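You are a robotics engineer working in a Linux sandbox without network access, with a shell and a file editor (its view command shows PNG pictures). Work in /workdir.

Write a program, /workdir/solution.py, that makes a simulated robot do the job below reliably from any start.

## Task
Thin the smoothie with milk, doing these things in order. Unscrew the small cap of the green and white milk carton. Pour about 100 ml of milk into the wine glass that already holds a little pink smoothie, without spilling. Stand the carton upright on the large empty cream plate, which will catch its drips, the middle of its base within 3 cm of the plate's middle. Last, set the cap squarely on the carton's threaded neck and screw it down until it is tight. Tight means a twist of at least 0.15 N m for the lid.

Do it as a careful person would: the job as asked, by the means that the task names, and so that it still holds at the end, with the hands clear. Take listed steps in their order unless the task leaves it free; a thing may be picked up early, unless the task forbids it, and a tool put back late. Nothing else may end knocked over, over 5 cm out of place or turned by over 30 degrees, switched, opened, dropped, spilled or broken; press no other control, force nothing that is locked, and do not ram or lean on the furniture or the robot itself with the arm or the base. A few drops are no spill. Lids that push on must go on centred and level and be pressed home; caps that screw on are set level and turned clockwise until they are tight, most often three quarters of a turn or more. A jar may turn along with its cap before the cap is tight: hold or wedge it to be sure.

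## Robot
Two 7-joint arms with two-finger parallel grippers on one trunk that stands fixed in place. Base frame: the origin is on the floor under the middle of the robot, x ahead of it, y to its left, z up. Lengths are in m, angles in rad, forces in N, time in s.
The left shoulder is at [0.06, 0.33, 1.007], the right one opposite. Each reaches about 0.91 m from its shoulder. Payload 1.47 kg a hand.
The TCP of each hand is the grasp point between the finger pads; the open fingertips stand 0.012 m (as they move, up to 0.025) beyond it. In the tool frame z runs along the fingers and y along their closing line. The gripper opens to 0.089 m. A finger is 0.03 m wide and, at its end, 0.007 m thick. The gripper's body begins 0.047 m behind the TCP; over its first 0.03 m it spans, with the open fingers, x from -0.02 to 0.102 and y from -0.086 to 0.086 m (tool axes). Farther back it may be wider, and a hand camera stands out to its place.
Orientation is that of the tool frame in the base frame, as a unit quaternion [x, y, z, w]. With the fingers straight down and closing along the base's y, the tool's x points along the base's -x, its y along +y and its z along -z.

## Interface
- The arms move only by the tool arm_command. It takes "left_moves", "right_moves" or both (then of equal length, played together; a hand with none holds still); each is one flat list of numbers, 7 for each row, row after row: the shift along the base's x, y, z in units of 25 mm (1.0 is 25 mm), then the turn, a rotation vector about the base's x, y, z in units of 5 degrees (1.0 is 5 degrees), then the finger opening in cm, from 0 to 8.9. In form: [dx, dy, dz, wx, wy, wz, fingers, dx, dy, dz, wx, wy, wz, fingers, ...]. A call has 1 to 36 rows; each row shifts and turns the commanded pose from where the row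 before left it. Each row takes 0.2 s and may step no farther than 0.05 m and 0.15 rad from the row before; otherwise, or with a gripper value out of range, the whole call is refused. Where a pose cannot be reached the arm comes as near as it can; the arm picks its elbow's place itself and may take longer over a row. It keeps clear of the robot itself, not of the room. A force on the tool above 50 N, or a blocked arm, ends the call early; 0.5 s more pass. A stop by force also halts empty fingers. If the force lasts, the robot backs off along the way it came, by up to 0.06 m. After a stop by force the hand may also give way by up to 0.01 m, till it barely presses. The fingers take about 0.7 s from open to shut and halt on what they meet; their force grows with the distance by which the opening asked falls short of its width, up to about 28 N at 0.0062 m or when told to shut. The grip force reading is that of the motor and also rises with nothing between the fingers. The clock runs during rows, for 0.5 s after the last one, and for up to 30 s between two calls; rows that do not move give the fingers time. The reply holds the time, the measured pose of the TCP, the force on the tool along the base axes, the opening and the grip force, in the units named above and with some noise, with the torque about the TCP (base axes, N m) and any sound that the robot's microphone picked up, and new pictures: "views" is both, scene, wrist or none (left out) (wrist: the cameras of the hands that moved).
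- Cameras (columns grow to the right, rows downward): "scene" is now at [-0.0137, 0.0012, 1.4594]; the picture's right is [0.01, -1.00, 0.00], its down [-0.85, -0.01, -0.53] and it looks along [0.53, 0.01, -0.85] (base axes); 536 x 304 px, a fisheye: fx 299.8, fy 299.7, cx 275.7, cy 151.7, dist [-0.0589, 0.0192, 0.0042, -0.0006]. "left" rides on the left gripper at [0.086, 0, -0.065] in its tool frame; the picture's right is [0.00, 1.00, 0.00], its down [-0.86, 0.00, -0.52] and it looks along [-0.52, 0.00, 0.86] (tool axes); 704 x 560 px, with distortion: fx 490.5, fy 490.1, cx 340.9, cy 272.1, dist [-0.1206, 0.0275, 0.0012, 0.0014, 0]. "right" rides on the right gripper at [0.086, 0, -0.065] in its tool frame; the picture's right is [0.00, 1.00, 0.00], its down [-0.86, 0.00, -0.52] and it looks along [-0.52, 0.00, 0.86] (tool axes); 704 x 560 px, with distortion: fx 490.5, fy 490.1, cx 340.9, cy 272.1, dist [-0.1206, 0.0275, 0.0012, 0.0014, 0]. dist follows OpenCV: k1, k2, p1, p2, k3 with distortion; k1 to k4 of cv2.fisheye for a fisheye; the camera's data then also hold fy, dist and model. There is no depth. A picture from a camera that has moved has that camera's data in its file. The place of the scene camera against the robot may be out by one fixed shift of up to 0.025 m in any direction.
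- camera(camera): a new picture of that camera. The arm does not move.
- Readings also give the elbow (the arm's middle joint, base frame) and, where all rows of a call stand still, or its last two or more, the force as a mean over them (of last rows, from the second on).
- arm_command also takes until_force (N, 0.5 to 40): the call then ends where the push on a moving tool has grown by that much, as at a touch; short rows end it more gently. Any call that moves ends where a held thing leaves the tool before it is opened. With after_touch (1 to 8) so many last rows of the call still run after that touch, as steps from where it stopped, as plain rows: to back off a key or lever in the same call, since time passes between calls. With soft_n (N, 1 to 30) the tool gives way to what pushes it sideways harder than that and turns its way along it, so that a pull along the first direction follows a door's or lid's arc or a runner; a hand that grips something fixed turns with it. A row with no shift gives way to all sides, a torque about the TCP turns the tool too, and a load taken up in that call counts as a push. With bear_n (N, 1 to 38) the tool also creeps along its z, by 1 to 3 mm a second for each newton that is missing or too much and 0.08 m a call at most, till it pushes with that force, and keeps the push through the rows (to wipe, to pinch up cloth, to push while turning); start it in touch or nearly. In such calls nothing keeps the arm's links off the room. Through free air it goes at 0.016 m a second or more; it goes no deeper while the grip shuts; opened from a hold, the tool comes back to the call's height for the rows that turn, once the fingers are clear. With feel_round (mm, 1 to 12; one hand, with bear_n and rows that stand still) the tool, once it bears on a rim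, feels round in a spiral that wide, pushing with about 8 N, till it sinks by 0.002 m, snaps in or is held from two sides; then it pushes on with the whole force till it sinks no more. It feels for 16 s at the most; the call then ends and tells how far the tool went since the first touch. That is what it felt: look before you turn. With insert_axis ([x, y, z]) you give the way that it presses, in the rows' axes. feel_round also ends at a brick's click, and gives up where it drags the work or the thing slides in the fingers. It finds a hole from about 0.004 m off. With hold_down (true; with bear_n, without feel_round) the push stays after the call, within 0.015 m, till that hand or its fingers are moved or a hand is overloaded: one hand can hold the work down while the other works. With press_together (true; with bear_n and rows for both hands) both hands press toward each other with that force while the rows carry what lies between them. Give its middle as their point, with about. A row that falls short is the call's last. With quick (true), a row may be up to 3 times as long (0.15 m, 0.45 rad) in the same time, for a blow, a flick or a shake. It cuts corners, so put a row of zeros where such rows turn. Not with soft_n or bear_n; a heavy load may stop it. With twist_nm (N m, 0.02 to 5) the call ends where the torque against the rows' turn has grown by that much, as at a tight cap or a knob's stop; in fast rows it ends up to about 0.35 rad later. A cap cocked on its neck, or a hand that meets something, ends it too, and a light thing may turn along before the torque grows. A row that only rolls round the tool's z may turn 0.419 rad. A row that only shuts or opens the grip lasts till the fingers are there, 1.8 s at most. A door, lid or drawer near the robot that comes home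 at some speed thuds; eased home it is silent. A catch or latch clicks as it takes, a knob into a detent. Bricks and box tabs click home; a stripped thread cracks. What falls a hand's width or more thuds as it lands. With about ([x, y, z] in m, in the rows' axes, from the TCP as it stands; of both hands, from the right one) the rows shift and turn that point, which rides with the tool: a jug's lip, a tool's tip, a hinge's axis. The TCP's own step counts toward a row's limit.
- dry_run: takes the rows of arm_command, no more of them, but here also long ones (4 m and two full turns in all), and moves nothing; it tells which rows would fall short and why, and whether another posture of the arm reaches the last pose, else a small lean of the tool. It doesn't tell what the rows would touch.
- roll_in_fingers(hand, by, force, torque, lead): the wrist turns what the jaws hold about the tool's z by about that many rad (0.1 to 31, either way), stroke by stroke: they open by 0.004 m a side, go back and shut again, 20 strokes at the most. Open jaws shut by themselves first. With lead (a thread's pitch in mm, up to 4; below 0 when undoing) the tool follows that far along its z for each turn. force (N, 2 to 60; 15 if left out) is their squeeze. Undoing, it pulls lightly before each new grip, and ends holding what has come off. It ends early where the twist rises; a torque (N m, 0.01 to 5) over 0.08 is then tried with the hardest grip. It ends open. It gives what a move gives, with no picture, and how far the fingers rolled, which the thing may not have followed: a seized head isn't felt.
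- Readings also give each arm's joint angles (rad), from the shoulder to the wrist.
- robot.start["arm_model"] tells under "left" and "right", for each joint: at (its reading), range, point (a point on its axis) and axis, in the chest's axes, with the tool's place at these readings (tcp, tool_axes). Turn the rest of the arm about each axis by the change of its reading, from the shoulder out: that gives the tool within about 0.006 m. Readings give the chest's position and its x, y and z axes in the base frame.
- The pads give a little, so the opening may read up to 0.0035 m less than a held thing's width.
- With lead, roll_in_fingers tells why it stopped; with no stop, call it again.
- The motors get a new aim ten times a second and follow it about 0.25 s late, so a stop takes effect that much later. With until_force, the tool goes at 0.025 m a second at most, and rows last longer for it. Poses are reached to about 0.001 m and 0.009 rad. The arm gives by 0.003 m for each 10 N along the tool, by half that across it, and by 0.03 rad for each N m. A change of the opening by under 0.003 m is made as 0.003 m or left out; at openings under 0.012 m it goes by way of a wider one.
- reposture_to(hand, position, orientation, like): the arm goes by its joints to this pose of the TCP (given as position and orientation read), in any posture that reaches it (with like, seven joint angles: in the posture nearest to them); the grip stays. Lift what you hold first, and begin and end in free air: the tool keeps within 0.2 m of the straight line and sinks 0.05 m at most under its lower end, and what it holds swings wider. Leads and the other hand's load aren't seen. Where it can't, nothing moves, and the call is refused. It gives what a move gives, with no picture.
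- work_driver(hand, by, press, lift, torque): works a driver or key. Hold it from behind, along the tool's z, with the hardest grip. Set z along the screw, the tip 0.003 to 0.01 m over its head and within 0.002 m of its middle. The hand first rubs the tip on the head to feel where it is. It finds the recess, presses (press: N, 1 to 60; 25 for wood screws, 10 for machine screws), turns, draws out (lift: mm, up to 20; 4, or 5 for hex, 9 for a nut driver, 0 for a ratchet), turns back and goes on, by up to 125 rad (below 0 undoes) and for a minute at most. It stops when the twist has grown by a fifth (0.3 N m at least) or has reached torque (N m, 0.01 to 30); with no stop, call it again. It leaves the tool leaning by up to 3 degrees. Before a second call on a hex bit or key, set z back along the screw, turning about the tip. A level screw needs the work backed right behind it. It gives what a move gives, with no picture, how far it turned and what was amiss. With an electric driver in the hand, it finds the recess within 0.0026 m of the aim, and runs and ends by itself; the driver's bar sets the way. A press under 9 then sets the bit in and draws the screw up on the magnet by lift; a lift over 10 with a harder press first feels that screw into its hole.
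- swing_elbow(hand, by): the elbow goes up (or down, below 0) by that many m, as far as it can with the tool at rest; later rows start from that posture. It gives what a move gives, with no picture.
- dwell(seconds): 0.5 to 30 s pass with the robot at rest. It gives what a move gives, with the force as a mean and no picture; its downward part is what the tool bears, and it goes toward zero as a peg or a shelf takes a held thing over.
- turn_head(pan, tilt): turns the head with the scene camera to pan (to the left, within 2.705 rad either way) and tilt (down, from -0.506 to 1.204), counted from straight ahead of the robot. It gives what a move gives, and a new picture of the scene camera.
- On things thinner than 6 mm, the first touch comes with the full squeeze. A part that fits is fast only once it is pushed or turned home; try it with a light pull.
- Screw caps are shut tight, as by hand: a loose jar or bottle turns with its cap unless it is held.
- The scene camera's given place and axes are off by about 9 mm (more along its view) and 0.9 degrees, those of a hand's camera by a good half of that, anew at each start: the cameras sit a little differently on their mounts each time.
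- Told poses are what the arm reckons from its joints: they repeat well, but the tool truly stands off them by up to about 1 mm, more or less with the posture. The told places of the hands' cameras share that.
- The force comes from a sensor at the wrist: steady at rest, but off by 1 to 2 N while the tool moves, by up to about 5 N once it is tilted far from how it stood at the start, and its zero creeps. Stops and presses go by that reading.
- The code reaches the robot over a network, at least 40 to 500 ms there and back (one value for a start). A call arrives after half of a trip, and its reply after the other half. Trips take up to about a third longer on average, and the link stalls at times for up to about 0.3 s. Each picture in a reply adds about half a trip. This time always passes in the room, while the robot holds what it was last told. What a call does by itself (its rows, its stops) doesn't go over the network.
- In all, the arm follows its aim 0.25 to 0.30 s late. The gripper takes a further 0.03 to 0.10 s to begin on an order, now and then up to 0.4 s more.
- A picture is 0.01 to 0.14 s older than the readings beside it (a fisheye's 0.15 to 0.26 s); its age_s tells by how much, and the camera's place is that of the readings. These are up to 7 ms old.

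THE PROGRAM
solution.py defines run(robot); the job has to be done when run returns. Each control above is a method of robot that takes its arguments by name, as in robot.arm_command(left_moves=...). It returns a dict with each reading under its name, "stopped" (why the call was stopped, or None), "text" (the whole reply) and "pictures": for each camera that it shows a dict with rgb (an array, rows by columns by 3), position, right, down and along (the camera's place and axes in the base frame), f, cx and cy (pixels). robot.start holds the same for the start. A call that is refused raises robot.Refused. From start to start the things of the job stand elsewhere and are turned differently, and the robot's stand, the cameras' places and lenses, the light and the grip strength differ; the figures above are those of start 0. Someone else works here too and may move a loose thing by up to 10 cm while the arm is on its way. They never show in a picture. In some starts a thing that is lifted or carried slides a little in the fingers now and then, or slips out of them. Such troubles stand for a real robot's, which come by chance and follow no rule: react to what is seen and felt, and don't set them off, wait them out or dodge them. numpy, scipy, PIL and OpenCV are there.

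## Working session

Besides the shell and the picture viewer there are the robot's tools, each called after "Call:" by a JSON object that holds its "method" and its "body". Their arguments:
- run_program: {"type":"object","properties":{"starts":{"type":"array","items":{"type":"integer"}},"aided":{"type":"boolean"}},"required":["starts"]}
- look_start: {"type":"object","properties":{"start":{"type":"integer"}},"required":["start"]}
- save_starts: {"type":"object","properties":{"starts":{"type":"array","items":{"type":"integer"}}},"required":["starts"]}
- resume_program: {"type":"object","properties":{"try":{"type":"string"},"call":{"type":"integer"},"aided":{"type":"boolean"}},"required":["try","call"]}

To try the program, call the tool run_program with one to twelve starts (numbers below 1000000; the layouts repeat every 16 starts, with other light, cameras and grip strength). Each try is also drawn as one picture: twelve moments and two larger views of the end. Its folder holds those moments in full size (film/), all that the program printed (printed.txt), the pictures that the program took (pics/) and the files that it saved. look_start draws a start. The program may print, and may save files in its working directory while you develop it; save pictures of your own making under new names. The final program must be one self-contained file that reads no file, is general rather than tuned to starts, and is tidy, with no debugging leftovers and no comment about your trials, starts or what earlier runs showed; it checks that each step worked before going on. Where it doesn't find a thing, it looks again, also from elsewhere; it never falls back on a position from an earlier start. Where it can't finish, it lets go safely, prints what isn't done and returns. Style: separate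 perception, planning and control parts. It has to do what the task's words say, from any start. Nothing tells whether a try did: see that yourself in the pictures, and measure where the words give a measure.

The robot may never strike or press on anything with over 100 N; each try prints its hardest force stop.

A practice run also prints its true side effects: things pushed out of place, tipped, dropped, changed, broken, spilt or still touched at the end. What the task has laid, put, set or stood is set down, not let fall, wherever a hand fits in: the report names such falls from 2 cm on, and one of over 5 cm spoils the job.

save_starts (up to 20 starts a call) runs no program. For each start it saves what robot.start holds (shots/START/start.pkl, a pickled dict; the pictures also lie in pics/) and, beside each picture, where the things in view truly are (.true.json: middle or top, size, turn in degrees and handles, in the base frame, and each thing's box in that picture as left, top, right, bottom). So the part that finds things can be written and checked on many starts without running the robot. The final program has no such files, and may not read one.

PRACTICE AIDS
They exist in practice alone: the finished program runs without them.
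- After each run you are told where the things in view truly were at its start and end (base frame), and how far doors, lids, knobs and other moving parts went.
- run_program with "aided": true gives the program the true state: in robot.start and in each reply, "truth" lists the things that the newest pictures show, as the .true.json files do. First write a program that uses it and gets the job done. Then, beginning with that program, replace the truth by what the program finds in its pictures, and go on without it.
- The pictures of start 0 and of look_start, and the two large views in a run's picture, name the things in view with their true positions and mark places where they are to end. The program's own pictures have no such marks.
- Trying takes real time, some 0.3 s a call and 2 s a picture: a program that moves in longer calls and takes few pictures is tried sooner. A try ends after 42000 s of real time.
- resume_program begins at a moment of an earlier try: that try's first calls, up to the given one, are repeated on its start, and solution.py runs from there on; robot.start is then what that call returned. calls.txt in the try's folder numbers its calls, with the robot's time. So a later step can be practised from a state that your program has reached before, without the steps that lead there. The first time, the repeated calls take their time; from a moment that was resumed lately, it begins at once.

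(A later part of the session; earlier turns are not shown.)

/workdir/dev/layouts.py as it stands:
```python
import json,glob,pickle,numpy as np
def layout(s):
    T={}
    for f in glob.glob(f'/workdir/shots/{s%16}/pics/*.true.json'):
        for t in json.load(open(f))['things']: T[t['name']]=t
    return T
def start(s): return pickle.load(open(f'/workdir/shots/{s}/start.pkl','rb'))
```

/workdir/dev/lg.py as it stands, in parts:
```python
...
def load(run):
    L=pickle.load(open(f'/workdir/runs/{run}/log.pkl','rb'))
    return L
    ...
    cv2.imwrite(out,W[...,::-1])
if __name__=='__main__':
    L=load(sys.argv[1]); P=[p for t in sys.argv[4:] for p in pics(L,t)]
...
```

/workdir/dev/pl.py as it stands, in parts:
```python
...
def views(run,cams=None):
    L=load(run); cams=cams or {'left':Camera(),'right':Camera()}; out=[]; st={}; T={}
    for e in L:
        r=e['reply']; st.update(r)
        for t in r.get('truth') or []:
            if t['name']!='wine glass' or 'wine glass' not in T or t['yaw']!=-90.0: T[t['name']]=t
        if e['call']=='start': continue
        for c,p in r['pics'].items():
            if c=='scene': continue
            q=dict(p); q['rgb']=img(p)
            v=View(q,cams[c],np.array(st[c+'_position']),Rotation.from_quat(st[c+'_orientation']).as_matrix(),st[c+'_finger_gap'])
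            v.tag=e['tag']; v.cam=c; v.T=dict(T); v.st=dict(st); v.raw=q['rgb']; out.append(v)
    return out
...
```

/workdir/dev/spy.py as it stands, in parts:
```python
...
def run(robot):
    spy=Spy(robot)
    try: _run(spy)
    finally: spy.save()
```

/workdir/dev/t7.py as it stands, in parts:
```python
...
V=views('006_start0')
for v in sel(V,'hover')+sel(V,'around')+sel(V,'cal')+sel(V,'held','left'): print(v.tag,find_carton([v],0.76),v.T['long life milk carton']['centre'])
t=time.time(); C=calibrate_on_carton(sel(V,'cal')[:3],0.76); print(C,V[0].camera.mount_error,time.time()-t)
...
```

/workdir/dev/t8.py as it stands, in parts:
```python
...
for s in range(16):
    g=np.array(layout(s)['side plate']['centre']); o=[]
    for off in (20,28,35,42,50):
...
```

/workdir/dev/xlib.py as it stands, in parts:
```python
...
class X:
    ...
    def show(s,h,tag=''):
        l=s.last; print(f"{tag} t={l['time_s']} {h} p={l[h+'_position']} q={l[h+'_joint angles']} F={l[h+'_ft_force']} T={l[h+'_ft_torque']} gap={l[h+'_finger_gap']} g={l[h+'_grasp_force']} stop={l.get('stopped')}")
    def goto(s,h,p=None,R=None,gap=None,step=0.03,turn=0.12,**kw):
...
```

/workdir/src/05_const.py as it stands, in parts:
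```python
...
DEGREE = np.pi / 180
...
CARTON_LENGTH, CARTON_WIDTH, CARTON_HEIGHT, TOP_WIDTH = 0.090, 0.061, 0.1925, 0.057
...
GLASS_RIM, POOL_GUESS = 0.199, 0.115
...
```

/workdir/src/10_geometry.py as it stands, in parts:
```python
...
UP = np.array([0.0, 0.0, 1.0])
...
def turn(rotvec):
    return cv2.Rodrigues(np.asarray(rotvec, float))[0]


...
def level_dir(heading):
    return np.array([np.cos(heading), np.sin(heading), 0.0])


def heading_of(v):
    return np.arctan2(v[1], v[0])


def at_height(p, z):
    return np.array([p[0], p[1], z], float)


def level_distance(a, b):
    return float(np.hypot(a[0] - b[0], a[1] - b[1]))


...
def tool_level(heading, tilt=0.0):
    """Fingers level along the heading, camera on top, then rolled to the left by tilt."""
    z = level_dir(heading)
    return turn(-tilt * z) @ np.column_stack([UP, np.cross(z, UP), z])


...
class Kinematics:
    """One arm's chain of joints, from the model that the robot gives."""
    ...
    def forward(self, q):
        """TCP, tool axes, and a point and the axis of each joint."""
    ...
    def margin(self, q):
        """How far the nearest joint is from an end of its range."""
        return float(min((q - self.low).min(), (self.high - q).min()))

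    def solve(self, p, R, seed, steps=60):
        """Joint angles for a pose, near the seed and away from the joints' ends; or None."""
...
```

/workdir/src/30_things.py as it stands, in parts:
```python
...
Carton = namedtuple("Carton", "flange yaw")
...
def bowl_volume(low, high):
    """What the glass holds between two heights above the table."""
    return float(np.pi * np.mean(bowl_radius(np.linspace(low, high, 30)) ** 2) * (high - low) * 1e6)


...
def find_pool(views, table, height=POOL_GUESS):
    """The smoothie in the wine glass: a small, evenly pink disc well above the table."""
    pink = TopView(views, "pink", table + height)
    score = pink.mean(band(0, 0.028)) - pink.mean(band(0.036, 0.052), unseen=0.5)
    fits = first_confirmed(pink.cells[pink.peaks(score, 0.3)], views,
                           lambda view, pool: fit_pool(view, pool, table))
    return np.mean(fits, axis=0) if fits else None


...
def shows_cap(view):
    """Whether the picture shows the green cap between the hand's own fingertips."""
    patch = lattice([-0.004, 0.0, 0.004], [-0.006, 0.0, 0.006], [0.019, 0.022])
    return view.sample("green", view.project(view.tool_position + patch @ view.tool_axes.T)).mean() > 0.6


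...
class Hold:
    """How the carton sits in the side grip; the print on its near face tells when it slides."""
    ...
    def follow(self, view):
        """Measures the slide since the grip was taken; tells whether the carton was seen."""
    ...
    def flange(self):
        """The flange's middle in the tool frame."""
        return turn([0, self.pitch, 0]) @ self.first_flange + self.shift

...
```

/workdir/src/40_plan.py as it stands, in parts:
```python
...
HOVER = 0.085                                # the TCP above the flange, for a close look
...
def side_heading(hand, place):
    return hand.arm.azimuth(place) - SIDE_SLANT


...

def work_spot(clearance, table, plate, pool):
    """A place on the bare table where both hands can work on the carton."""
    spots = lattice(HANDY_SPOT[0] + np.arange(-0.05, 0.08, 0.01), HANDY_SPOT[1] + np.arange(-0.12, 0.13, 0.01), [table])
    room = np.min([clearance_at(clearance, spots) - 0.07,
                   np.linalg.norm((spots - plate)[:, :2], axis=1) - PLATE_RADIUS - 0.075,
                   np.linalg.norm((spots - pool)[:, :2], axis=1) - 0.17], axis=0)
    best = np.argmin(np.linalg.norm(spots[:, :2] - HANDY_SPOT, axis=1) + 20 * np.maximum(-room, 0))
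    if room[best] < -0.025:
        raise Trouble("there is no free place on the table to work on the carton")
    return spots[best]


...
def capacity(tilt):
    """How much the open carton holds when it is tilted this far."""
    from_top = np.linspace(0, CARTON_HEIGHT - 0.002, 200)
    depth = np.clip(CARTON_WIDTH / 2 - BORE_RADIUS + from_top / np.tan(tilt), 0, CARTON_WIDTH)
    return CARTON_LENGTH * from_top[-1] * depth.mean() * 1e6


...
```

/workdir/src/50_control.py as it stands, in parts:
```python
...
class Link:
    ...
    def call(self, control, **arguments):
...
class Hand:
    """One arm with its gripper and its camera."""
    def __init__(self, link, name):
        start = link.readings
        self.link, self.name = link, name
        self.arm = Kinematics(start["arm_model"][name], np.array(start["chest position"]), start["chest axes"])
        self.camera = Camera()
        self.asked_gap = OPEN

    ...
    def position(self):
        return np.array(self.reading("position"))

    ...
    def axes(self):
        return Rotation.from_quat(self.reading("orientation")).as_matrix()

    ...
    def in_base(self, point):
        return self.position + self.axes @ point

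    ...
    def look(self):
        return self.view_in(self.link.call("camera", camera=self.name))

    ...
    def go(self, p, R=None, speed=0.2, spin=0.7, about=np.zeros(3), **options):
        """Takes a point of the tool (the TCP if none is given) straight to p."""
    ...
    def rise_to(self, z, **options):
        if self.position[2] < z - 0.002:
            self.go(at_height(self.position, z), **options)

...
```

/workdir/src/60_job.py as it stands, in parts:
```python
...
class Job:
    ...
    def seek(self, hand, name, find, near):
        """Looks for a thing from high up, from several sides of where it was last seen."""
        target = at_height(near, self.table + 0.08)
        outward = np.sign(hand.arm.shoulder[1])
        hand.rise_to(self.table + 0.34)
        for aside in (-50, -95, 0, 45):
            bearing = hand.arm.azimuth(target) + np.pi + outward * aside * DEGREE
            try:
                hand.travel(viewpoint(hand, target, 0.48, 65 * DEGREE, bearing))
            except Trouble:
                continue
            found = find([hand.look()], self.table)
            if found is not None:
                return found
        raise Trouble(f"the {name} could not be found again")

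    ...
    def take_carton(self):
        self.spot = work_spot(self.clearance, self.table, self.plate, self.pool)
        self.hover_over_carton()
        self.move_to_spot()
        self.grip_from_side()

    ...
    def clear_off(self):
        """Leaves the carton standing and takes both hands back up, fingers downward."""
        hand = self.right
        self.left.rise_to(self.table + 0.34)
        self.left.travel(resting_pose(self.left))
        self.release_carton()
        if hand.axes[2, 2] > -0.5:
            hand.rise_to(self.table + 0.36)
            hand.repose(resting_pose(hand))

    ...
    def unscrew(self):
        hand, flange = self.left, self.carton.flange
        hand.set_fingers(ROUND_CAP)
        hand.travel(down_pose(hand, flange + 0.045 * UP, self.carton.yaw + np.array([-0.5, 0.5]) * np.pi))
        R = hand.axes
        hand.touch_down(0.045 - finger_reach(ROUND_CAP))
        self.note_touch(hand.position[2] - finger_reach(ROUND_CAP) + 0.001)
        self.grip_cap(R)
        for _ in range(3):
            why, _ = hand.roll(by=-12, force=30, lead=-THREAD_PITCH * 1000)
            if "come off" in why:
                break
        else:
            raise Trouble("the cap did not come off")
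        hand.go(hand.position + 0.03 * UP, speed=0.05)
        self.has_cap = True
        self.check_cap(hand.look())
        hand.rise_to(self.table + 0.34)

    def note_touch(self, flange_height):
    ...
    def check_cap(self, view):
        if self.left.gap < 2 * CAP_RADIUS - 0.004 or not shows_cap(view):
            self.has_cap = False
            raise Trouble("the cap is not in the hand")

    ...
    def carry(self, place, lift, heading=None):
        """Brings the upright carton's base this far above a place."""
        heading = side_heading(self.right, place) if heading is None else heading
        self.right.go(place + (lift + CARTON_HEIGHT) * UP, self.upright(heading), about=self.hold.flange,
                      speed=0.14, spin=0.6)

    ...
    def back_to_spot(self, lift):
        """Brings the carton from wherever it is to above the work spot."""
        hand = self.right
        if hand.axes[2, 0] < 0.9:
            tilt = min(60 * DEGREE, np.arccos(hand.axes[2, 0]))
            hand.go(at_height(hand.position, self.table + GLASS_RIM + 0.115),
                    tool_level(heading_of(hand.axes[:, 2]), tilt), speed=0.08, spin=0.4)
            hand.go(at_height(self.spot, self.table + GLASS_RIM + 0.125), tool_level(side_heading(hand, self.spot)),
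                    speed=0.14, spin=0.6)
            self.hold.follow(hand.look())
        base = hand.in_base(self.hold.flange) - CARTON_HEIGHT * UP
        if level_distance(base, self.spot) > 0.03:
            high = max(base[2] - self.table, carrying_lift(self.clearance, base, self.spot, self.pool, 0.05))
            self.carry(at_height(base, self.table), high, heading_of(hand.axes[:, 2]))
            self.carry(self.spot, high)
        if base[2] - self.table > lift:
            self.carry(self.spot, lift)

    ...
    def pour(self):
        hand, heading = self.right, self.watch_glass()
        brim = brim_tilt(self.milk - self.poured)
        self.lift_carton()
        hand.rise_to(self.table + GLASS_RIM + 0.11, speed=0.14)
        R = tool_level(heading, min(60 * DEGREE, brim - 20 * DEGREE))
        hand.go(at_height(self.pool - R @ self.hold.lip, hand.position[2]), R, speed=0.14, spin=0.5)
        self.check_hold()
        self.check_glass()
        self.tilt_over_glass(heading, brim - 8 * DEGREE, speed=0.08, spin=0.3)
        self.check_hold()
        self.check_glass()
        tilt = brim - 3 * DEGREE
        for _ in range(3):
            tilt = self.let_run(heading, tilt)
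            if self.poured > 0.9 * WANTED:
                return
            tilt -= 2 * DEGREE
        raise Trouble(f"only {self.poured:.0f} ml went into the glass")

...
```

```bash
            raise Trouble("the plate is not where it was")
        self.set_down(self.table + PLATE_FLOOR)
        self.grip_again()

    def finish(self):
        """Takes both hands off, and makes sure that the carton stands in the plate's middle."""
        self.left.rise_to(self.table + 0.40)
        self.left.travel(viewpoint(self.left, self.plate + 0.06 * UP, 0.46, 68 * DEGREE,
                                   side_heading(self.right, self.plate) + 100 * DEGREE, 20 * DEGREE))
        self.release_carton()
        view = self.left.look()
        carton, plate = fit_carton([view], self.carton), fit_plate([view], self.plate, least_share=0.4)
        print('DEV final', carton, plate)
        if carton is None or plate is None or level_distance(carton.flange, plate) > 0.025:
            raise Trouble("the carton was not seen standing in the middle of the plate")

    def let_go(self):
        """Sets down whatever the hands hold."""
        self.release_carton()

    def steps(self):
        yield "find the things", self.survey
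        yield "take hold of the carton", lambda: attempt(self.take_carton, self.clear_off)
        yield "unscrew the cap", lambda: attempt(self.unscrew, self.leave_cap, 2)
        yield "pour the milk", lambda: attempt(self.pour, self.rest_carton)
        yield "stand the carton on the plate", lambda: attempt(self.stand_on_plate, self.rest_carton)
        yield "screw the cap down", self.screw_on
        yield "check the carton with the hands clear", self.finish


def run(robot):
    job = Job(robot)
    steps = list(job.steps())
    for number, (_, step) in enumerate(steps):
        try:
            step()
        except Trouble as trouble:
            print(f"Stopped: {trouble}. Not done: {', '.join(name for name, _ in steps[number:])}.")
            try:
                job.let_go()
            except Trouble as further:
                print(f"Not all could be set down: {further}.")
            return
    print(f"Done: about {job.poured:.0f} ml poured, the carton stands on the plate, and its cap is tight.")
E
python3 - <<'E'
s=open('/workdir/src/50_control.py').read()
s=s.replace("def travel(self, pose):","def travel(self, pose, speed=0.235):").replace("np.linalg.norm(pose.position - p0) / 0.047","np.linalg.norm(pose.position - p0) / (speed * ROW_TIME)")
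open('/workdir/src/50_control.py','w').write(s)
E
cat > dev/spy.py <<'E'


import pickle as _pk, time as _time, sys as _sys, traceback as _tb
np.set_printoptions(precision=4,suppress=True,linewidth=200)
class Spy:
    """dev only: records replies"""
    def __init__(s,robot):
        s._r=robot; s.start=robot.start; s.Refused=robot.Refused; s.log=[]; s.t=_time.time(); s.t0=s.t; s.lines=[]; s._note('start',{},robot.start,0,0)
    def _note(s,name,kw,r,think,wall):
        f=_sys._getframe(); names=[]
        while f:
            if type(f.f_locals.get('self')).__name__=='Job' and not f.f_code.co_name.startswith('<'): names.append(f.f_code.co_name)
            f=f.f_back
        tag='/'.join(names[::-1])
        e={k:v for k,v in r.items() if k not in('text','pictures')}
        e['pics']={c:{k:(v if k!='rgb' else cv2.imencode('.png',v)[1]) for k,v in p.items()} for c,p in (r.get('pictures') or {}).items()}
        s.log.append(dict(call=name,kw=kw,tag=tag,reply=e,text=r.get('text','') if name!='camera' else '',think=think,wall=wall))
    def __getattr__(s,name):
        def f(**kw):
            t=_time.time()
            try: r=getattr(s._r,name)(**kw)
            except s.Refused as e:
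                print('REFUSED',name,e,{k:v for k,v in kw.items() if 'moves' not in k}); raise
            t1=_time.time(); s._note(name,kw,r,t-s.t,t1-t); s.t=_time.time(); return r
        return f
    def save(s): _pk.dump(s.log,open('log.pkl','wb')); print('DEV wall %.0f'%(_time.time()-s.t0))
_run=run
def run(robot):
    spy=Spy(robot)
    try: _run(spy)
    finally: spy.save()
E
cat > build.sh <<'E'
#!/bin/bash
# usage: build.sh [final] [extra dev files]
cd /workdir
python3 - "$@" <<'P'
import glob,sys
parts=[open(f).read().strip('\n') for f in sorted(glob.glob('src/*.py'))]
s=parts[0]+'\n\n'+'\n\n\n'.join(parts[1:])+'\n'
if sys.argv[1:2]==['final']: s=''.join(l for l in s.splitlines(True) if "print('DEV" not in l)
else: s+=open('dev/spy.py').read()+''.join('\n'+open(f).read() for f in sys.argv[1:])
open('solution.py','w').write(s); compile(s,'solution.py','exec')
P
E
chmod +x build.sh; ./build.sh; python3 -m pyflakes solution.py 2>&1 | head; wc -l solution.py
```

```text
python3.13: No module named pyflakes
1448 solution.py
```

```bash
cd /workdir; wc -l src/*; cat > dev/mock.py <<'E'
import glob as _g,sys,json,io,contextlib,time
for _f in sorted(_g.glob('/workdir/src/*.py')): exec(compile(open(_f).read(),_f,'exec'))
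from layouts import layout,start
np.set_printoptions(precision=3,suppress=True,linewidth=200)
class Refused(Exception): pass
class Mock:
    Refused=Refused
    def __init__(s,n,shift=None):
        s.start=start(n); T=layout(n); s.r={k:v for k,v in s.start.items()}
        s.c=at_height(T['long life milk carton']['centre'],0.9525); s.yaw=np.radians(T['long life milk carton']['yaw']); s.plate=at_height(T['side plate']['centre'],0.78)
        s.pool=at_height([t for f in _g.glob(f'/workdir/shots/{n%16}/pics/*.true.json') for t in json.load(open(f))['things'] if t['name']=='wine glass' and t['yaw']!=-90.0][0]['centre'],0.876)
        if shift is not None: s.c+=shift[0]; s.plate+=shift[1]; s.pool+=shift[2]
        s.A={h:Kinematics(s.start['arm_model'][h],np.array(s.start['chest position']),s.start['chest axes']) for h in('left','right')}
        s.held=None; s.t=0; s.milk=330; s.poured=0; s.minm={'left':9,'right':9}; s.calls=0; s.pics=0; s.cap=False; s.near=9
    def pose(s,h): return np.array(s.r[h+'_position']),Rotation.from_quat(s.r[h+'_orientation']).as_matrix()
    def put(s,h,p,R,q):
        s.r[h+'_position']=list(p); s.r[h+'_orientation']=list(Rotation.from_matrix(R).as_quat()); s.r[h+'_joint angles']=list(q); s.minm[h]=min(s.minm[h],s.A[h].margin(q))
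        if h=='right' and s.held is not None: s.c=p+R@s.held[0]; s.yaw=heading_of(R@s.held[1])
        S={}
        for k in s.A:
            tcp,tool,P,_=s.A[k].forward(np.array(s.r[k+'_joint angles'])); C=[P[2],P[3],P[4],tcp-0.247*tool[:,2],tcp]
            S[k]=np.vstack([np.linspace(a,b,6) for a,b in zip(C,C[1:])])
        s.near=min(s.near,np.linalg.norm(S['left'][:,None]-S['right'][None],axis=2).min())
    def reply(s,stopped=None,**k):
        s.calls+=1; s.r['time_s']=s.t; s.r['right_ft_force']=[0,0,-(0.35+0.0101*(s.milk-s.poured))*(s.held is not None and s.c[2]>0.9535 and not stopped)]
        return dict(s.r,stopped=stopped,**k)
    def arm_command(s,left_moves=None,right_moves=None,until_force=None,**k):
        h='left' if left_moves else 'right'; rows=np.array(left_moves or right_moves).reshape(-1,7); assert len(rows)<=36
        p,R=s.pose(h); st=None
        for r in rows:
            assert np.linalg.norm(r[:3])*0.025<=0.05 and np.linalg.norm(r[3:6])*5*DEGREE<=0.15,r
            p=p+r[:3]*0.025; R=turn(r[3:6]*5*DEGREE)@R; s.t+=0.2
            q=s.A[h].solve(p,R,np.array(s.r[h+'_joint angles']))
            if q is None: print('SHORT',h,p,np.array(s.r[h+'_joint angles'])); break
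            s.put(h,p,R,q); g=r[6]/100
            if h=='right':
                if g<0.06 and s.held is None: s.held=(R.T@(s.c-p),R.T@level_dir(s.yaw))
                if g>0.06: s.held=None
                s.r['right_finger_gap']=max(g,0.0587)
                if until_force and s.held is not None and s.c[2]<0.9525+0.009*(level_distance(s.c,s.plate)<0.05): st='touch'; break
            else:
                s.r['left_finger_gap']=max(g,0.027)
                if until_force and p[2]<s.c[2]+(0.0335 if g<0.03 else 0.0225): st='touch'; break
        s.t+=0.5
        R=s.pose('right')[1]
        if s.held is not None and abs(R[2,2])<0.3 and R[2,0]<0.5: s.poured+=max(0,s.milk-s.poured-capacity(np.arccos(R[2,0])))*0.15
        return s.reply(st)
    def reposture_to(s,hand,position,orientation,like): s.put(hand,position,Rotation.from_quat(orientation).as_matrix(),np.array(like)); s.t+=2.5; return s.reply()
    def dry_run(s,**k): return {}
    def camera(s,camera): s.pics+=1; s.t+=0.4; return {'pictures':s.start['pictures']}
    def roll_in_fingers(s,by,**k):
        s.t+=25; p,R=s.pose('left'); q=np.array(s.r['left_joint angles']); d=(2.9 if by<0 else -2.4)-q[6]; q[6]+=d; s.put('left',p,turn(d*UP)@R,q); return s.reply('come off' if by<0 else 'torque')
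Hand.look=lambda self:self.link.call('camera',camera=self.name) and None
find_carton=lambda *a:Carton(M.c.copy(),M.yaw)
fit_carton=calibrate_on_carton=lambda *a,**k:Carton(M.c.copy(),M.yaw)
find_plate=fit_plate=lambda *a,**k:M.plate.copy()
find_pool=fit_pool=lambda *a,**k:M.pool.copy()
read_level=lambda *a:0.876+np.interp(M.poured,[bowl_volume(0.116,h) for h in np.arange(0.116,0.19,0.002)],np.arange(0,0.074,0.002)[:len(np.arange(0.116,0.19,0.002))])
shows_cap=lambda v:True
cap_lift=lambda *a:0.003
Hold.__init__=lambda self,v,c:self.__dict__.update(first_flange=M.held[0],shift=np.zeros(3),pitch=0.0)
Hold.follow=lambda self,v:True
if __name__=='__main__':
  for n in map(int,sys.argv[1:]):
    M=Mock(n); b=io.StringIO(); t=time.time()
    try:
        with contextlib.redirect_stdout(b): run(M)
    finally: print(n,'t %.0f calls %d pics %d'%(M.t,M.calls,M.pics),'margins %.2f %.2f near %.2f'%(*M.minm.values(),M.near),'cpu %.0f'%(time.time()-t),[l for l in b.getvalue().splitlines() if not l.startswith('DEV')])
E
cd dev; python3 mock.py $(seq 0 15)
```

```text
   15 src/00_head.py
   26 src/05_const.py
  113 src/10_geometry.py
  201 src/20_view.py
  250 src/30_things.py
  169 src/40_plan.py
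  159 src/50_control.py
  472 src/60_job.py
 1405 total
0 t 212 calls 77 pics 42 margins 0.15 0.38 near 0.13 cpu 1 ['Done: about 94 ml poured, the carton stands on the plate, and its cap is tight.']
1 t 211 calls 77 pics 42 margins 0.15 0.38 near 0.05 cpu 1 ['Done: about 94 ml poured, the carton stands on the plate, and its cap is tight.']
2 t 202 calls 77 pics 42 margins 0.15 0.38 near 0.13 cpu 1 ['Done: about 94 ml poured, the carton stands on the plate, and its cap is tight.']
3 t 215 calls 78 pics 42 margins 0.15 0.12 near 0.06 cpu 1 ['Done: about 94 ml poured, the carton stands on the plate, and its cap is tight.']
4 t 209 calls 77 pics 42 margins 0.15 0.38 near 0.13 cpu 1 ['Done: about 94 ml poured, the carton stands on the plate, and its cap is tight.']
5 t 199 calls 76 pics 42 margins 0.15 0.37 near 0.13 cpu 1 ['Done: about 94 ml poured, the carton stands on the plate, and its cap is tight.']
6 t 212 calls 77 pics 42 margins 0.15 0.38 near 0.13 cpu 1 ['Done: about 94 ml poured, the carton stands on the plate, and its cap is tight.']
7 t 200 calls 76 pics 42 margins 0.15 0.38 near 0.13 cpu 1 ['Done: about 94 ml poured, the carton stands on the plate, and its cap is tight.']
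8 t 199 calls 76 pics 42 margins 0.15 0.38 near 0.13 cpu 1 ['Done: about 94 ml poured, the carton stands on the plate, and its cap is tight.']
9 t 202 calls 77 pics 42 margins 0.15 0.38 near 0.13 cpu 1 ['Done: about 94 ml poured, the carton stands on the plate, and its cap is tight.']
10 t 201 calls 77 pics 42 margins 0.15 0.38 near 0.13 cpu 1 ['Done: about 94 ml poured, the carton stands on the plate, and its cap is tight.']
11 t 210 calls 77 pics 42 margins 0.15 0.38 near 0.13 cpu 1 ['Done: about 94 ml poured, the carton stands on the plate, and its cap is tight.']
12 t 201 calls 77 pics 42 margins 0.15 0.38 near 0.13 cpu 1 ['Done: about 94 ml poured, the carton stands on the plate, and its cap is tight.']
13 t 199 calls 76 pics 42 margins 0.15 0.37 near 0.13 cpu 1 ['Done: about 94 ml poured, the carton stands on the plate, and its cap is tight.']
14 t 201 calls 76 pics 42 margins 0.15 0.05 near 0.13 cpu 1 ['Done: about 94 ml poured, the carton stands on the plate, and its cap is tight.']
15 t 124 calls 42 pics 10 margins 0.09 0.30 near 0.04 cpu 0 ['SHORT left [ 0.46 -0.16  1.1 ] [ 1.164  0.932 -1.172  0.5    0.923  1.953  2.617]', 'Trying again: the left hand did not get to its place (it fell short).', 'SHORT left [ 0.46 -0.16  1.09] [ 1.299  1.159 -1.925  0.698  1.555  2.107  2.969]', 'Stopped: the left hand did not get to its place (it fell short). Not done: unscrew the cap, pour the milk, stand the carton on the plate, screw the cap down, check the carton with the hands clear.']
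```

```bash
cd /workdir; python3 - <<'E'
s=open('dev/mock.py').read()
s=s.replace("        s.near=min(s.near,np.linalg.norm(S['left'][:,None]-S['right'][None],axis=2).min())","""        D=np.linalg.norm(S['left'][:,None]-S['right'][None],axis=2); s.near=min(s.near,D.min())
        f=sys._getframe(); names=[]
        while f:
            if type(f.f_locals.get('self')).__name__=='Job': names.append(f.f_code.co_name)
            f=f.f_back
        tag='/'.join(names[::-1])
        if D.min()<0.12 and ('n',tag) not in s.said: s.said.add(('n',tag)); print('NEAR',tag,h,'%.2f'%D.min(),np.unravel_index(D.argmin(),D.shape),s.pose('left')[0],s.pose('right')[0])
        if h=='right' and s.A[h].margin(q)<0.2 and ('m',tag) not in s.said: s.said.add(('m',tag)); print('MARGIN',tag,p,q)""").replace("s.near=9","s.near=9; s.said=set()")
s=s.replace("[l for l in b.getvalue().splitlines() if not l.startswith('DEV')])","*['\\n   '+l for l in b.getvalue().splitlines() if not l.startswith(('DEV','Done'))])")
open('dev/mock.py','w').write(s)
s=open('src/60_job.py').read()
s=s.replace("""        self.check_cap(hand.look())
        hand.rise_to(self.table + 0.34)
""","""        self.check_cap(hand.look())
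        hand.rise_to(flange[2] + HOVER)
""")
s=s.replace("        hand.rise_to(self.table + 0.34)\n        for aside","        hand.rise_to(self.table + CARTON_HEIGHT + HOVER)\n        for aside")
s=s.replace("        self.left.rise_to(self.table + 0.34)\n","        self.left.rise_to(self.table + CARTON_HEIGHT + HOVER)\n")
s=s.replace("work_spot(self.clearance, self.table, self.plate, self.pool)","work_spot(self.left, self.clearance, self.table, self.plate, self.pool)")
open('src/60_job.py','w').write(s)
s=open('src/40_plan.py').read()
s=s.replace("def work_spot(clearance,","def work_spot(left, clearance,")
s=s.replace("""axis=1) - 0.17], axis=0)""","""axis=1) - 0.15,
                   0.63 - np.linalg.norm((spots - left.arm.shoulder)[:, :2], axis=1)], axis=0)""")
open('src/40_plan.py','w').write(s)
E
cd dev; python3 mock.py 1 3 14 15
```

```text
1 t 210 calls 77 pics 42 margins 0.15 0.38 near 0.05 cpu 1 
   NEAR finish/release_carton right 0.10 (np.int64(0), np.int64(10)) [0.416 0.418 1.206] [0.424 0.331 0.961]
3 t 214 calls 78 pics 42 margins 0.15 0.12 near 0.06 cpu 1 
   MARGIN <lambda>/stand_on_plate/back_to_spot/carry [ 0.432 -0.089  0.908] [-1.361 -0.22   2.465  2.669 -1.878  1.343  2.902] 
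   MARGIN <lambda>/stand_on_plate/carry [ 0.432 -0.089  0.908] [-1.375 -0.221  2.48   2.669 -1.878  1.346  2.903] 
   MARGIN <lambda>/stand_on_plate/set_down [0.417 0.202 0.896] [-1.365 -0.666  2.558  2.029 -2.029  1.003  2.86 ] 
   MARGIN <lambda>/stand_on_plate/grip_again [0.417 0.202 0.859] [-1.38  -0.771  2.582  1.993 -2.014  1.02   2.925] 
   MARGIN <lambda>/stand_on_plate/grip_again/squeeze_carton [0.417 0.202 0.859] [-1.38  -0.771  2.582  1.993 -2.014  1.02   2.925] 
   NEAR finish left 0.12 (np.int64(0), np.int64(8)) [0.386 0.278 1.205] [0.417 0.202 0.859] 
   NEAR finish/release_carton right 0.11 (np.int64(0), np.int64(8)) [0.385 0.279 1.206] [0.417 0.202 0.859] 
   MARGIN finish/release_carton [0.417 0.202 0.859] [-1.38  -0.771  2.582  1.993 -2.014  1.02   2.925]
14 t 200 calls 76 pics 42 margins 0.15 0.05 near 0.13 cpu 1 
   MARGIN <lambda>/stand_on_plate/back_to_spot/carry [ 0.443 -0.148  0.908] [-1.421 -0.179  2.436  2.725 -1.849  1.378  2.907] 
   MARGIN <lambda>/stand_on_plate/carry [ 0.442 -0.148  0.899] [-1.457 -0.221  2.478  2.715 -1.84   1.369  2.938] 
   MARGIN <lambda>/stand_on_plate/set_down [0.507 0.014 0.895] [-1.574 -0.502  2.549  2.306 -2.037  1.135  2.918] 
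   MARGIN <lambda>/stand_on_plate/grip_again [0.507 0.014 0.859] [-1.596 -0.623  2.586  2.267 -2.017  1.144  2.998] 
   MARGIN <lambda>/stand_on_plate/grip_again/squeeze_carton [0.507 0.014 0.859] [-1.596 -0.623  2.586  2.267 -2.017  1.144  2.998] 
   MARGIN finish/release_carton [0.507 0.014 0.859] [-1.596 -0.623  2.586  2.267 -2.017  1.144  2.998]
15 t 199 calls 76 pics 42 margins 0.15 0.03 near 0.13 cpu 1 
   MARGIN <lambda>/stand_on_plate/back_to_spot/carry [ 0.443 -0.158  0.908] [-1.441 -0.167  2.444  2.738 -1.843  1.389  2.907] 
   MARGIN <lambda>/stand_on_plate/carry [ 0.442 -0.158  0.899] [-1.466 -0.212  2.476  2.727 -1.833  1.377  2.94 ] 
   MARGIN <lambda>/stand_on_plate/set_down [0.479 0.012 0.895] [-1.505 -0.453  2.544  2.384 -2.03   1.173  2.931] 
   MARGIN <lambda>/stand_on_plate/grip_again [0.479 0.012 0.859] [-1.528 -0.583  2.582  2.343 -2.007  1.178  3.018] 
   MARGIN <lambda>/stand_on_plate/grip_again/squeeze_carton [0.479 0.012 0.859] [-1.528 -0.583  2.582  2.343 -2.007  1.178  3.018] 
   MARGIN finish/release_carton [0.479 0.012 0.859] [-1.528 -0.583  2.582  2.343 -2.007  1.178  3.018]
```

```bash
cd /workdir; python3 - <<'E'
s=open('src/60_job.py').read()
s=s.replace("""            hand.go(at_height(hand.position, self.table + GLASS_RIM + 0.115),
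                    tool_level(heading_of(hand.axes[:, 2]), tilt), speed=0.08, spin=0.4)
            hand.go(at_height(self.spot, self.table + GLASS_RIM + 0.125), tool_level(side_heading(hand, self.spot)),
                    speed=0.14, spin=0.6)
            self.hold.follow(hand.look())
""","""            high, heading = self.table + GLASS_RIM + 0.11, side_heading(hand, self.spot)
            hand.go(at_height(hand.position, high), tool_level(heading_of(hand.axes[:, 2]), tilt), speed=0.08, spin=0.4)
            hand.go(at_height(self.spot, high), tool_level(heading, tilt), speed=0.16)
            self.hold.follow(hand.look())
            self.carry(self.spot, lift)
""")
s=s.replace("""        hand.rise_to(self.table + GLASS_RIM + 0.11, speed=0.14)
        R = tool_level(heading, min(60 * DEGREE, brim - 20 * DEGREE))
        hand.go(at_height(self.pool - R @ self.hold.lip, hand.position[2]), R, speed=0.14, spin=0.5)
""","""        high, tilt = self.table + GLASS_RIM + 0.11, min(60 * DEGREE, brim - 20 * DEGREE)
        hand.go(at_height(hand.position, high), tool_level(heading_of(hand.axes[:, 2]), tilt), speed=0.14, spin=0.5)
        R = tool_level(heading, tilt)
        hand.go(at_height(self.pool - R @ self.hold.lip, high), R, speed=0.14, spin=0.5)
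""")
s=s.replace("""        if base[2] - self.table > lift:
""","""        if hand.in_base(self.hold.flange)[2] > self.table + CARTON_HEIGHT + lift + 0.01:
""")
open('src/60_job.py','w').write(s)
E
cd dev; python3 mock.py 1 3 14 15; cd ..; ./build.sh
```

```text
1 t 211 calls 77 pics 42 margins 0.15 0.13 near 0.05 cpu 1 
   MARGIN <lambda>/stand_on_plate/back_to_spot/carry [ 0.462 -0.109  0.903] [-1.453 -0.283  2.456  2.618 -1.89   1.301  2.882] 
   MARGIN <lambda>/stand_on_plate/carry [ 0.462 -0.109  0.908] [-1.483 -0.258  2.486  2.622 -1.896  1.316  2.9  ] 
   NEAR finish/release_carton right 0.11 (np.int64(0), np.int64(10)) [0.416 0.418 1.206] [0.424 0.331 0.961]
3 t 214 calls 78 pics 42 margins 0.15 0.12 near 0.06 cpu 1 
   MARGIN <lambda>/stand_on_plate/back_to_spot/carry [ 0.432 -0.09   0.903] [-1.374 -0.241  2.48   2.666 -1.875  1.34   2.884] 
   MARGIN <lambda>/stand_on_plate/carry [ 0.432 -0.089  0.908] [-1.375 -0.221  2.48   2.669 -1.878  1.346  2.903] 
   MARGIN <lambda>/stand_on_plate/set_down [0.417 0.202 0.896] [-1.365 -0.666  2.558  2.029 -2.029  1.003  2.86 ] 
   MARGIN <lambda>/stand_on_plate/grip_again [0.417 0.202 0.859] [-1.38  -0.771  2.582  1.993 -2.014  1.02   2.925] 
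   MARGIN <lambda>/stand_on_plate/grip_again/squeeze_carton [0.417 0.202 0.859] [-1.38  -0.771  2.582  1.993 -2.014  1.02   2.925] 
   NEAR finish left 0.12 (np.int64(0), np.int64(8)) [0.386 0.278 1.205] [0.417 0.202 0.859] 
   NEAR finish/release_carton right 0.11 (np.int64(0), np.int64(8)) [0.385 0.279 1.206] [0.417 0.202 0.859] 
   MARGIN finish/release_carton [0.417 0.202 0.859] [-1.38  -0.771  2.582  1.993 -2.014  1.02   2.925]
14 t 201 calls 76 pics 42 margins 0.15 0.05 near 0.13 cpu 1 
   MARGIN <lambda>/stand_on_plate/back_to_spot/carry [ 0.442 -0.149  0.903] [-1.454 -0.199  2.471  2.721 -1.846  1.376  2.889] 
   MARGIN <lambda>/stand_on_plate/carry [ 0.442 -0.148  0.899] [-1.458 -0.221  2.479  2.715 -1.84   1.369  2.938] 
   MARGIN <lambda>/stand_on_plate/set_down [0.507 0.014 0.895] [-1.574 -0.502  2.549  2.306 -2.037  1.135  2.918] 
   MARGIN <lambda>/stand_on_plate/grip_again [0.507 0.014 0.859] [-1.596 -0.623  2.586  2.267 -2.017  1.144  2.998] 
   MARGIN <lambda>/stand_on_plate/grip_again/squeeze_carton [0.507 0.014 0.859] [-1.596 -0.623  2.586  2.267 -2.017  1.144  2.998] 
   MARGIN finish/release_carton [0.507 0.014 0.859] [-1.596 -0.623  2.586  2.267 -2.017  1.144  2.998]
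15 t 200 calls 76 pics 42 margins 0.15 0.03 near 0.13 cpu 1 
   MARGIN <lambda>/stand_on_plate/back_to_spot/carry [ 0.442 -0.159  0.903] [-1.465 -0.189  2.47   2.734 -1.839  1.385  2.89 ] 
   MARGIN <lambda>/stand_on_plate/carry [ 0.442 -0.158  0.899] [-1.468 -0.212  2.478  2.727 -1.833  1.377  2.939] 
   MARGIN <lambda>/stand_on_plate/set_down [0.479 0.012 0.895] [-1.505 -0.453  2.544  2.384 -2.03   1.173  2.931] 
   MARGIN <lambda>/stand_on_plate/grip_again [0.479 0.012 0.859] [-1.528 -0.583  2.582  2.343 -2.007  1.178  3.018] 
   MARGIN <lambda>/stand_on_plate/grip_again/squeeze_carton [0.479 0.012 0.859] [-1.528 -0.583  2.582  2.343 -2.007  1.178  3.018] 
   MARGIN finish/release_carton [0.479 0.012 0.859] [-1.528 -0.583  2.582  2.343 -2.007  1.178  3.018]
```

Call:
{"method": "run_program", "body": {"starts": [9,3]}}

```text
start 9: the program ran to its end; ended at 232 s after 117 calls; force stops 0; side effects: none; picture: runs/008_start9/film.png
truly, at the start (base frame, m): long life milk carton middle [0.45, -0.225, 0.861], turned 50.0 degrees; wine glass middle [0.656, 0.091, 0.86], turned -152.0 degrees; side plate middle [0.472, 0.24, 0.77], turned -98.0 degrees; lid middle [0.45, -0.225, 0.961], turned 50.0 degrees
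truly, at the end (base frame, m): long life milk carton middle [0.47, 0.24, 0.868], turned 19.0 degrees; wine glass middle [0.656, 0.091, 0.86], turned -152.0 degrees; side plate middle [0.472, 0.24, 0.77], turned -98.0 degrees; lid middle [0.47, 0.24, 0.967], turned 93.0 degrees; sponge middle [0.655, 0.325, 0.776]; paper straw middle [0.745, 0.385, 0.868], turned 145.0 degrees; paper straw middle [0.772, 0.336, 0.868], turned -84.0 degrees; paper straw middle [0.752, 0.391, 0.868], turned 134.0 degrees; paper straw middle [0.785, 0.34, 0.868], turned -50.0 degrees; paper straw middle [0.792, 0.346, 0.868], turned -37.0 degrees; paper straw middle [0.797, 0.353, 0.868], turned -26.0 degrees; glass of straws middle [0.769, 0.366, 0.835], turned -90.0 degrees; paper straw middle [0.8, 0.362, 0.868], turned -14.0 degrees; paper straw middle [0.792, 0.387, 0.868], turned 48.0 degrees; paper straw middle [0.798, 0.376, 0.868], turned 15.0 degrees
DEV touch 0.9520825544497864 [ 0.4666 -0.1119  0.9527]
DEV hold [ 0. -0. -0.] -1.1182191100009122e-16
DEV hold [ 0. -0. -0.] 2.0753785809294336e-16
DEV hold [ 0. -0. -0.] -1.9227332873570153e-16
DEV pour 127.5 tilt 90.6 seen 0.0 weighed 0 flow 0.0
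DEV pour 128.6 tilt 91.9 seen 0.0 weighed -20 flow 0.0
DEV pour 130.0 tilt 93.2 seen 0.0 weighed -20 flow 0.0
DEV pour 131.2 tilt 94.5 seen -3.9805610259574986 weighed 10 flow 0.0
DEV pour 132.5 tilt 95.8 seen -0.8104304743526152 weighed -20 flow 2.4
DEV pour 133.7 tilt 97.1 seen 16.450860396873136 weighed -69 flow 14.4
DEV pour 134.8 tilt 97.1 seen 29.717179242962516 weighed 20 flow 12.1
DEV pour 136.0 tilt 97.1 seen 42.72647735868393 weighed 30 flow 10.8
DEV pour 137.3 tilt 97.1 seen 59.56867548991067 weighed 10 flow 13.0
DEV pour 138.5 tilt 97.1 seen 61.71846080380459 weighed 40 flow 1.8
DEV pour 139.9 tilt 98.9 seen 73.69996943596217 weighed 50 flow 8.6
DEV pour 141.0 tilt 98.9 seen 88.1929558979107 weighed 69 flow 13.2
DEV poured 98.33345622291908 99.00990099009901
DEV hold [ 0. -0. -0.] 9.753512416610675e-17
DEV hold [ 0. -0. -0.] -4.219374398142674e-17
DEV hold [-0.0014 -0.0002 -0.002 ] 0.008037533814953111
DEV seated [-0.0001  0.0002  0.0003]
DEV lift 0.0030448893967657265
DEV final Carton(flange=array([0.469 , 0.2399, 0.9582]), yaw=np.float64(0.3240809375512214)) [0.4709 0.2398 0.7784]
Done: about 98 ml poured, the carton stands on the plate, and its cap is tight.
DEV wall 1135

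start 3: the program ran to its end; ended at 237 s after 120 calls; force stops 0; side effects: none; picture: runs/008_start3/film.png
truly, at the start (base frame, m): long life milk carton middle [0.48, -0.292, 0.861], turned 31.0 degrees; wine glass middle [0.584, -0.141, 0.86], turned -75.0 degrees; side plate middle [0.424, 0.205, 0.77], turned -77.0 degrees; lid middle [0.48, -0.292, 0.961], turned 31.0 degrees
truly, at the end (base frame, m): long life milk carton middle [0.423, 0.204, 0.868], turned 20.0 degrees; wine glass middle [0.584, -0.141, 0.86], turned -75.0 degrees; side plate middle [0.424, 0.205, 0.77], turned -77.0 degrees; lid middle [0.423, 0.204, 0.967], turned 80.0 degrees; sponge middle [0.605, 0.275, 0.776]; paper straw middle [0.695, 0.335, 0.868], turned 145.0 degrees; paper straw middle [0.722, 0.286, 0.868], turned -84.0 degrees; paper straw middle [0.702, 0.341, 0.868], turned 134.0 degrees; paper straw middle [0.735, 0.29, 0.868], turned -50.0 degrees; paper straw middle [0.742, 0.296, 0.868], turned -37.0 degrees; paper straw middle [0.747, 0.303, 0.868], turned -26.0 degrees; glass of straws middle [0.719, 0.316, 0.835], turned -90.0 degrees; paper straw middle [0.75, 0.312, 0.868], turned -14.0 degrees; paper straw middle [0.742, 0.337, 0.868], turned 48.0 degrees; paper straw middle [0.748, 0.326, 0.868], turned 15.0 degrees
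DEV touch 0.9520825544497864 [ 0.4384 -0.0988  0.9529]
DEV hold [0. 0. 0.] -8.097954802026265e-16
DEV hold [0. 0. 0.] -5.158271578118019e-16
DEV hold [0. 0. 0.] -4.3554747026793533e-16
DEV pour 127.2 tilt 87.2 seen 0.0 weighed -40 flow 0.0
DEV pour 128.7 tilt 88.5 seen -0.7864283604471612 weighed -10 flow 0.0
DEV pour 130.3 tilt 89.8 seen -0.7864283604471612 weighed -20 flow 0.0
DEV pour 131.6 tilt 91.1 seen -4.612959369928799 weighed -30 flow 0.0
DEV pour 132.9 tilt 92.4 seen -8.266461620949322 weighed -40 flow 0.0
DEV pour 134.4 tilt 93.7 seen 0.793545169441724 weighed -10 flow 6.0
DEV pour 135.7 tilt 94.4 seen 20.649853178617615 weighed 10 flow 15.3
DEV pour 137.0 tilt 94.4 seen 34.013808040405486 weighed -20 flow 10.3
DEV pour 138.3 tilt 94.4 seen 51.26125820403999 weighed 30 flow 13.3
DEV pour 139.5 tilt 94.4 seen 54.41889048486488 weighed 20 flow 2.6
DEV pour 140.8 tilt 95.7 seen 60.796877260466985 weighed 30 flow 4.9
DEV pour 142.1 tilt 96.5 seen 84.85805741731953 weighed 10 flow 18.5
DEV poured 92.7178493909632 59.405940594059416
DEV hold [0. 0. 0.] -8.581149109520383e-16
DEV hold [0. 0. 0.] -8.715652023545755e-16
DEV hold [-0.0032  0.0004 -0.0018] -0.007863531832823857
DEV seated [-0.0002 -0.0003  0.0035]
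DEV lift 0.0030293237163452336
DEV final Carton(flange=array([0.4244, 0.2052, 0.9591]), yaw=np.float64(0.3561368808441119)) [0.4257 0.205  0.7785]
Done: about 93 ml poured, the carton stands on the plate, and its cap is tight.
DEV wall 1254
```

```bash
cd /workdir; ls; ls runs; wc -l src/*.py; cat build.sh; cat dev/spy.py
```

```text
build.sh
dev
pics
runs
shots
solution.py
src
start0
v
002_start9
003_start9
004_start9
005_start9
006_start0
008_start3
008_start9
   15 src/00_head.py
   26 src/05_const.py
  113 src/10_geometry.py
  201 src/20_view.py
  250 src/30_things.py
  170 src/40_plan.py
  159 src/50_control.py
  473 src/60_job.py
 1407 total
#!/bin/bash
# usage: build.sh [final] [extra dev files]
cd /workdir
python3 - "$@" <<'P'
import glob,sys
parts=[open(f).read().strip('\n') for f in sorted(glob.glob('src/*.py'))]
s=parts[0]+'\n\n'+'\n\n\n'.join(parts[1:])+'\n'
if sys.argv[1:2]==['final']: s=''.join(l for l in s.splitlines(True) if "print('DEV" not in l)
else: s+=open('dev/spy.py').read()+''.join('\n'+open(f).read() for f in sys.argv[1:])
open('solution.py','w').write(s); compile(s,'solution.py','exec')
P


import pickle as _pk, time as _time, sys as _sys, traceback as _tb
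np.set_printoptions(precision=4,suppress=True,linewidth=200)
class Spy:
    """dev only: records replies"""
    def __init__(s,robot):
        s._r=robot; s.start=robot.start; s.Refused=robot.Refused; s.log=[]; s.t=_time.time(); s.t0=s.t; s.lines=[]; s._note('start',{},robot.start,0,0)
    def _note(s,name,kw,r,think,wall):
        f=_sys._getframe(); names=[]
        while f:
            if type(f.f_locals.get('self')).__name__=='Job' and not f.f_code.co_name.startswith('<'): names.append(f.f_code.co_name)
            f=f.f_back
        tag='/'.join(names[::-1])
        e={k:v for k,v in r.items() if k not in('text','pictures')}
        e['pics']={c:{k:(v if k!='rgb' else cv2.imencode('.png',v)[1]) for k,v in p.items()} for c,p in (r.get('pictures') or {}).items()}
        s.log.append(dict(call=name,kw=kw,tag=tag,reply=e,text=r.get('text','') if name!='camera' else '',think=think,wall=wall))
    def __getattr__(s,name):
        def f(**kw):
            t=_time.time()
            try: r=getattr(s._r,name)(**kw)
            except s.Refused as e:
                print('REFUSED',name,e,{k:v for k,v in kw.items() if 'moves' not in k}); raise
            t1=_time.time(); s._note(name,kw,r,t-s.t,t1-t); s.t=_time.time(); return r
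        return f
    def save(s): _pk.dump(s.log,open('log.pkl','wb')); print('DEV wall %.0f'%(_time.time()-s.t0))
_run=run
def run(robot):
    spy=Spy(robot)
    try: _run(spy)
    finally: spy.save()
```

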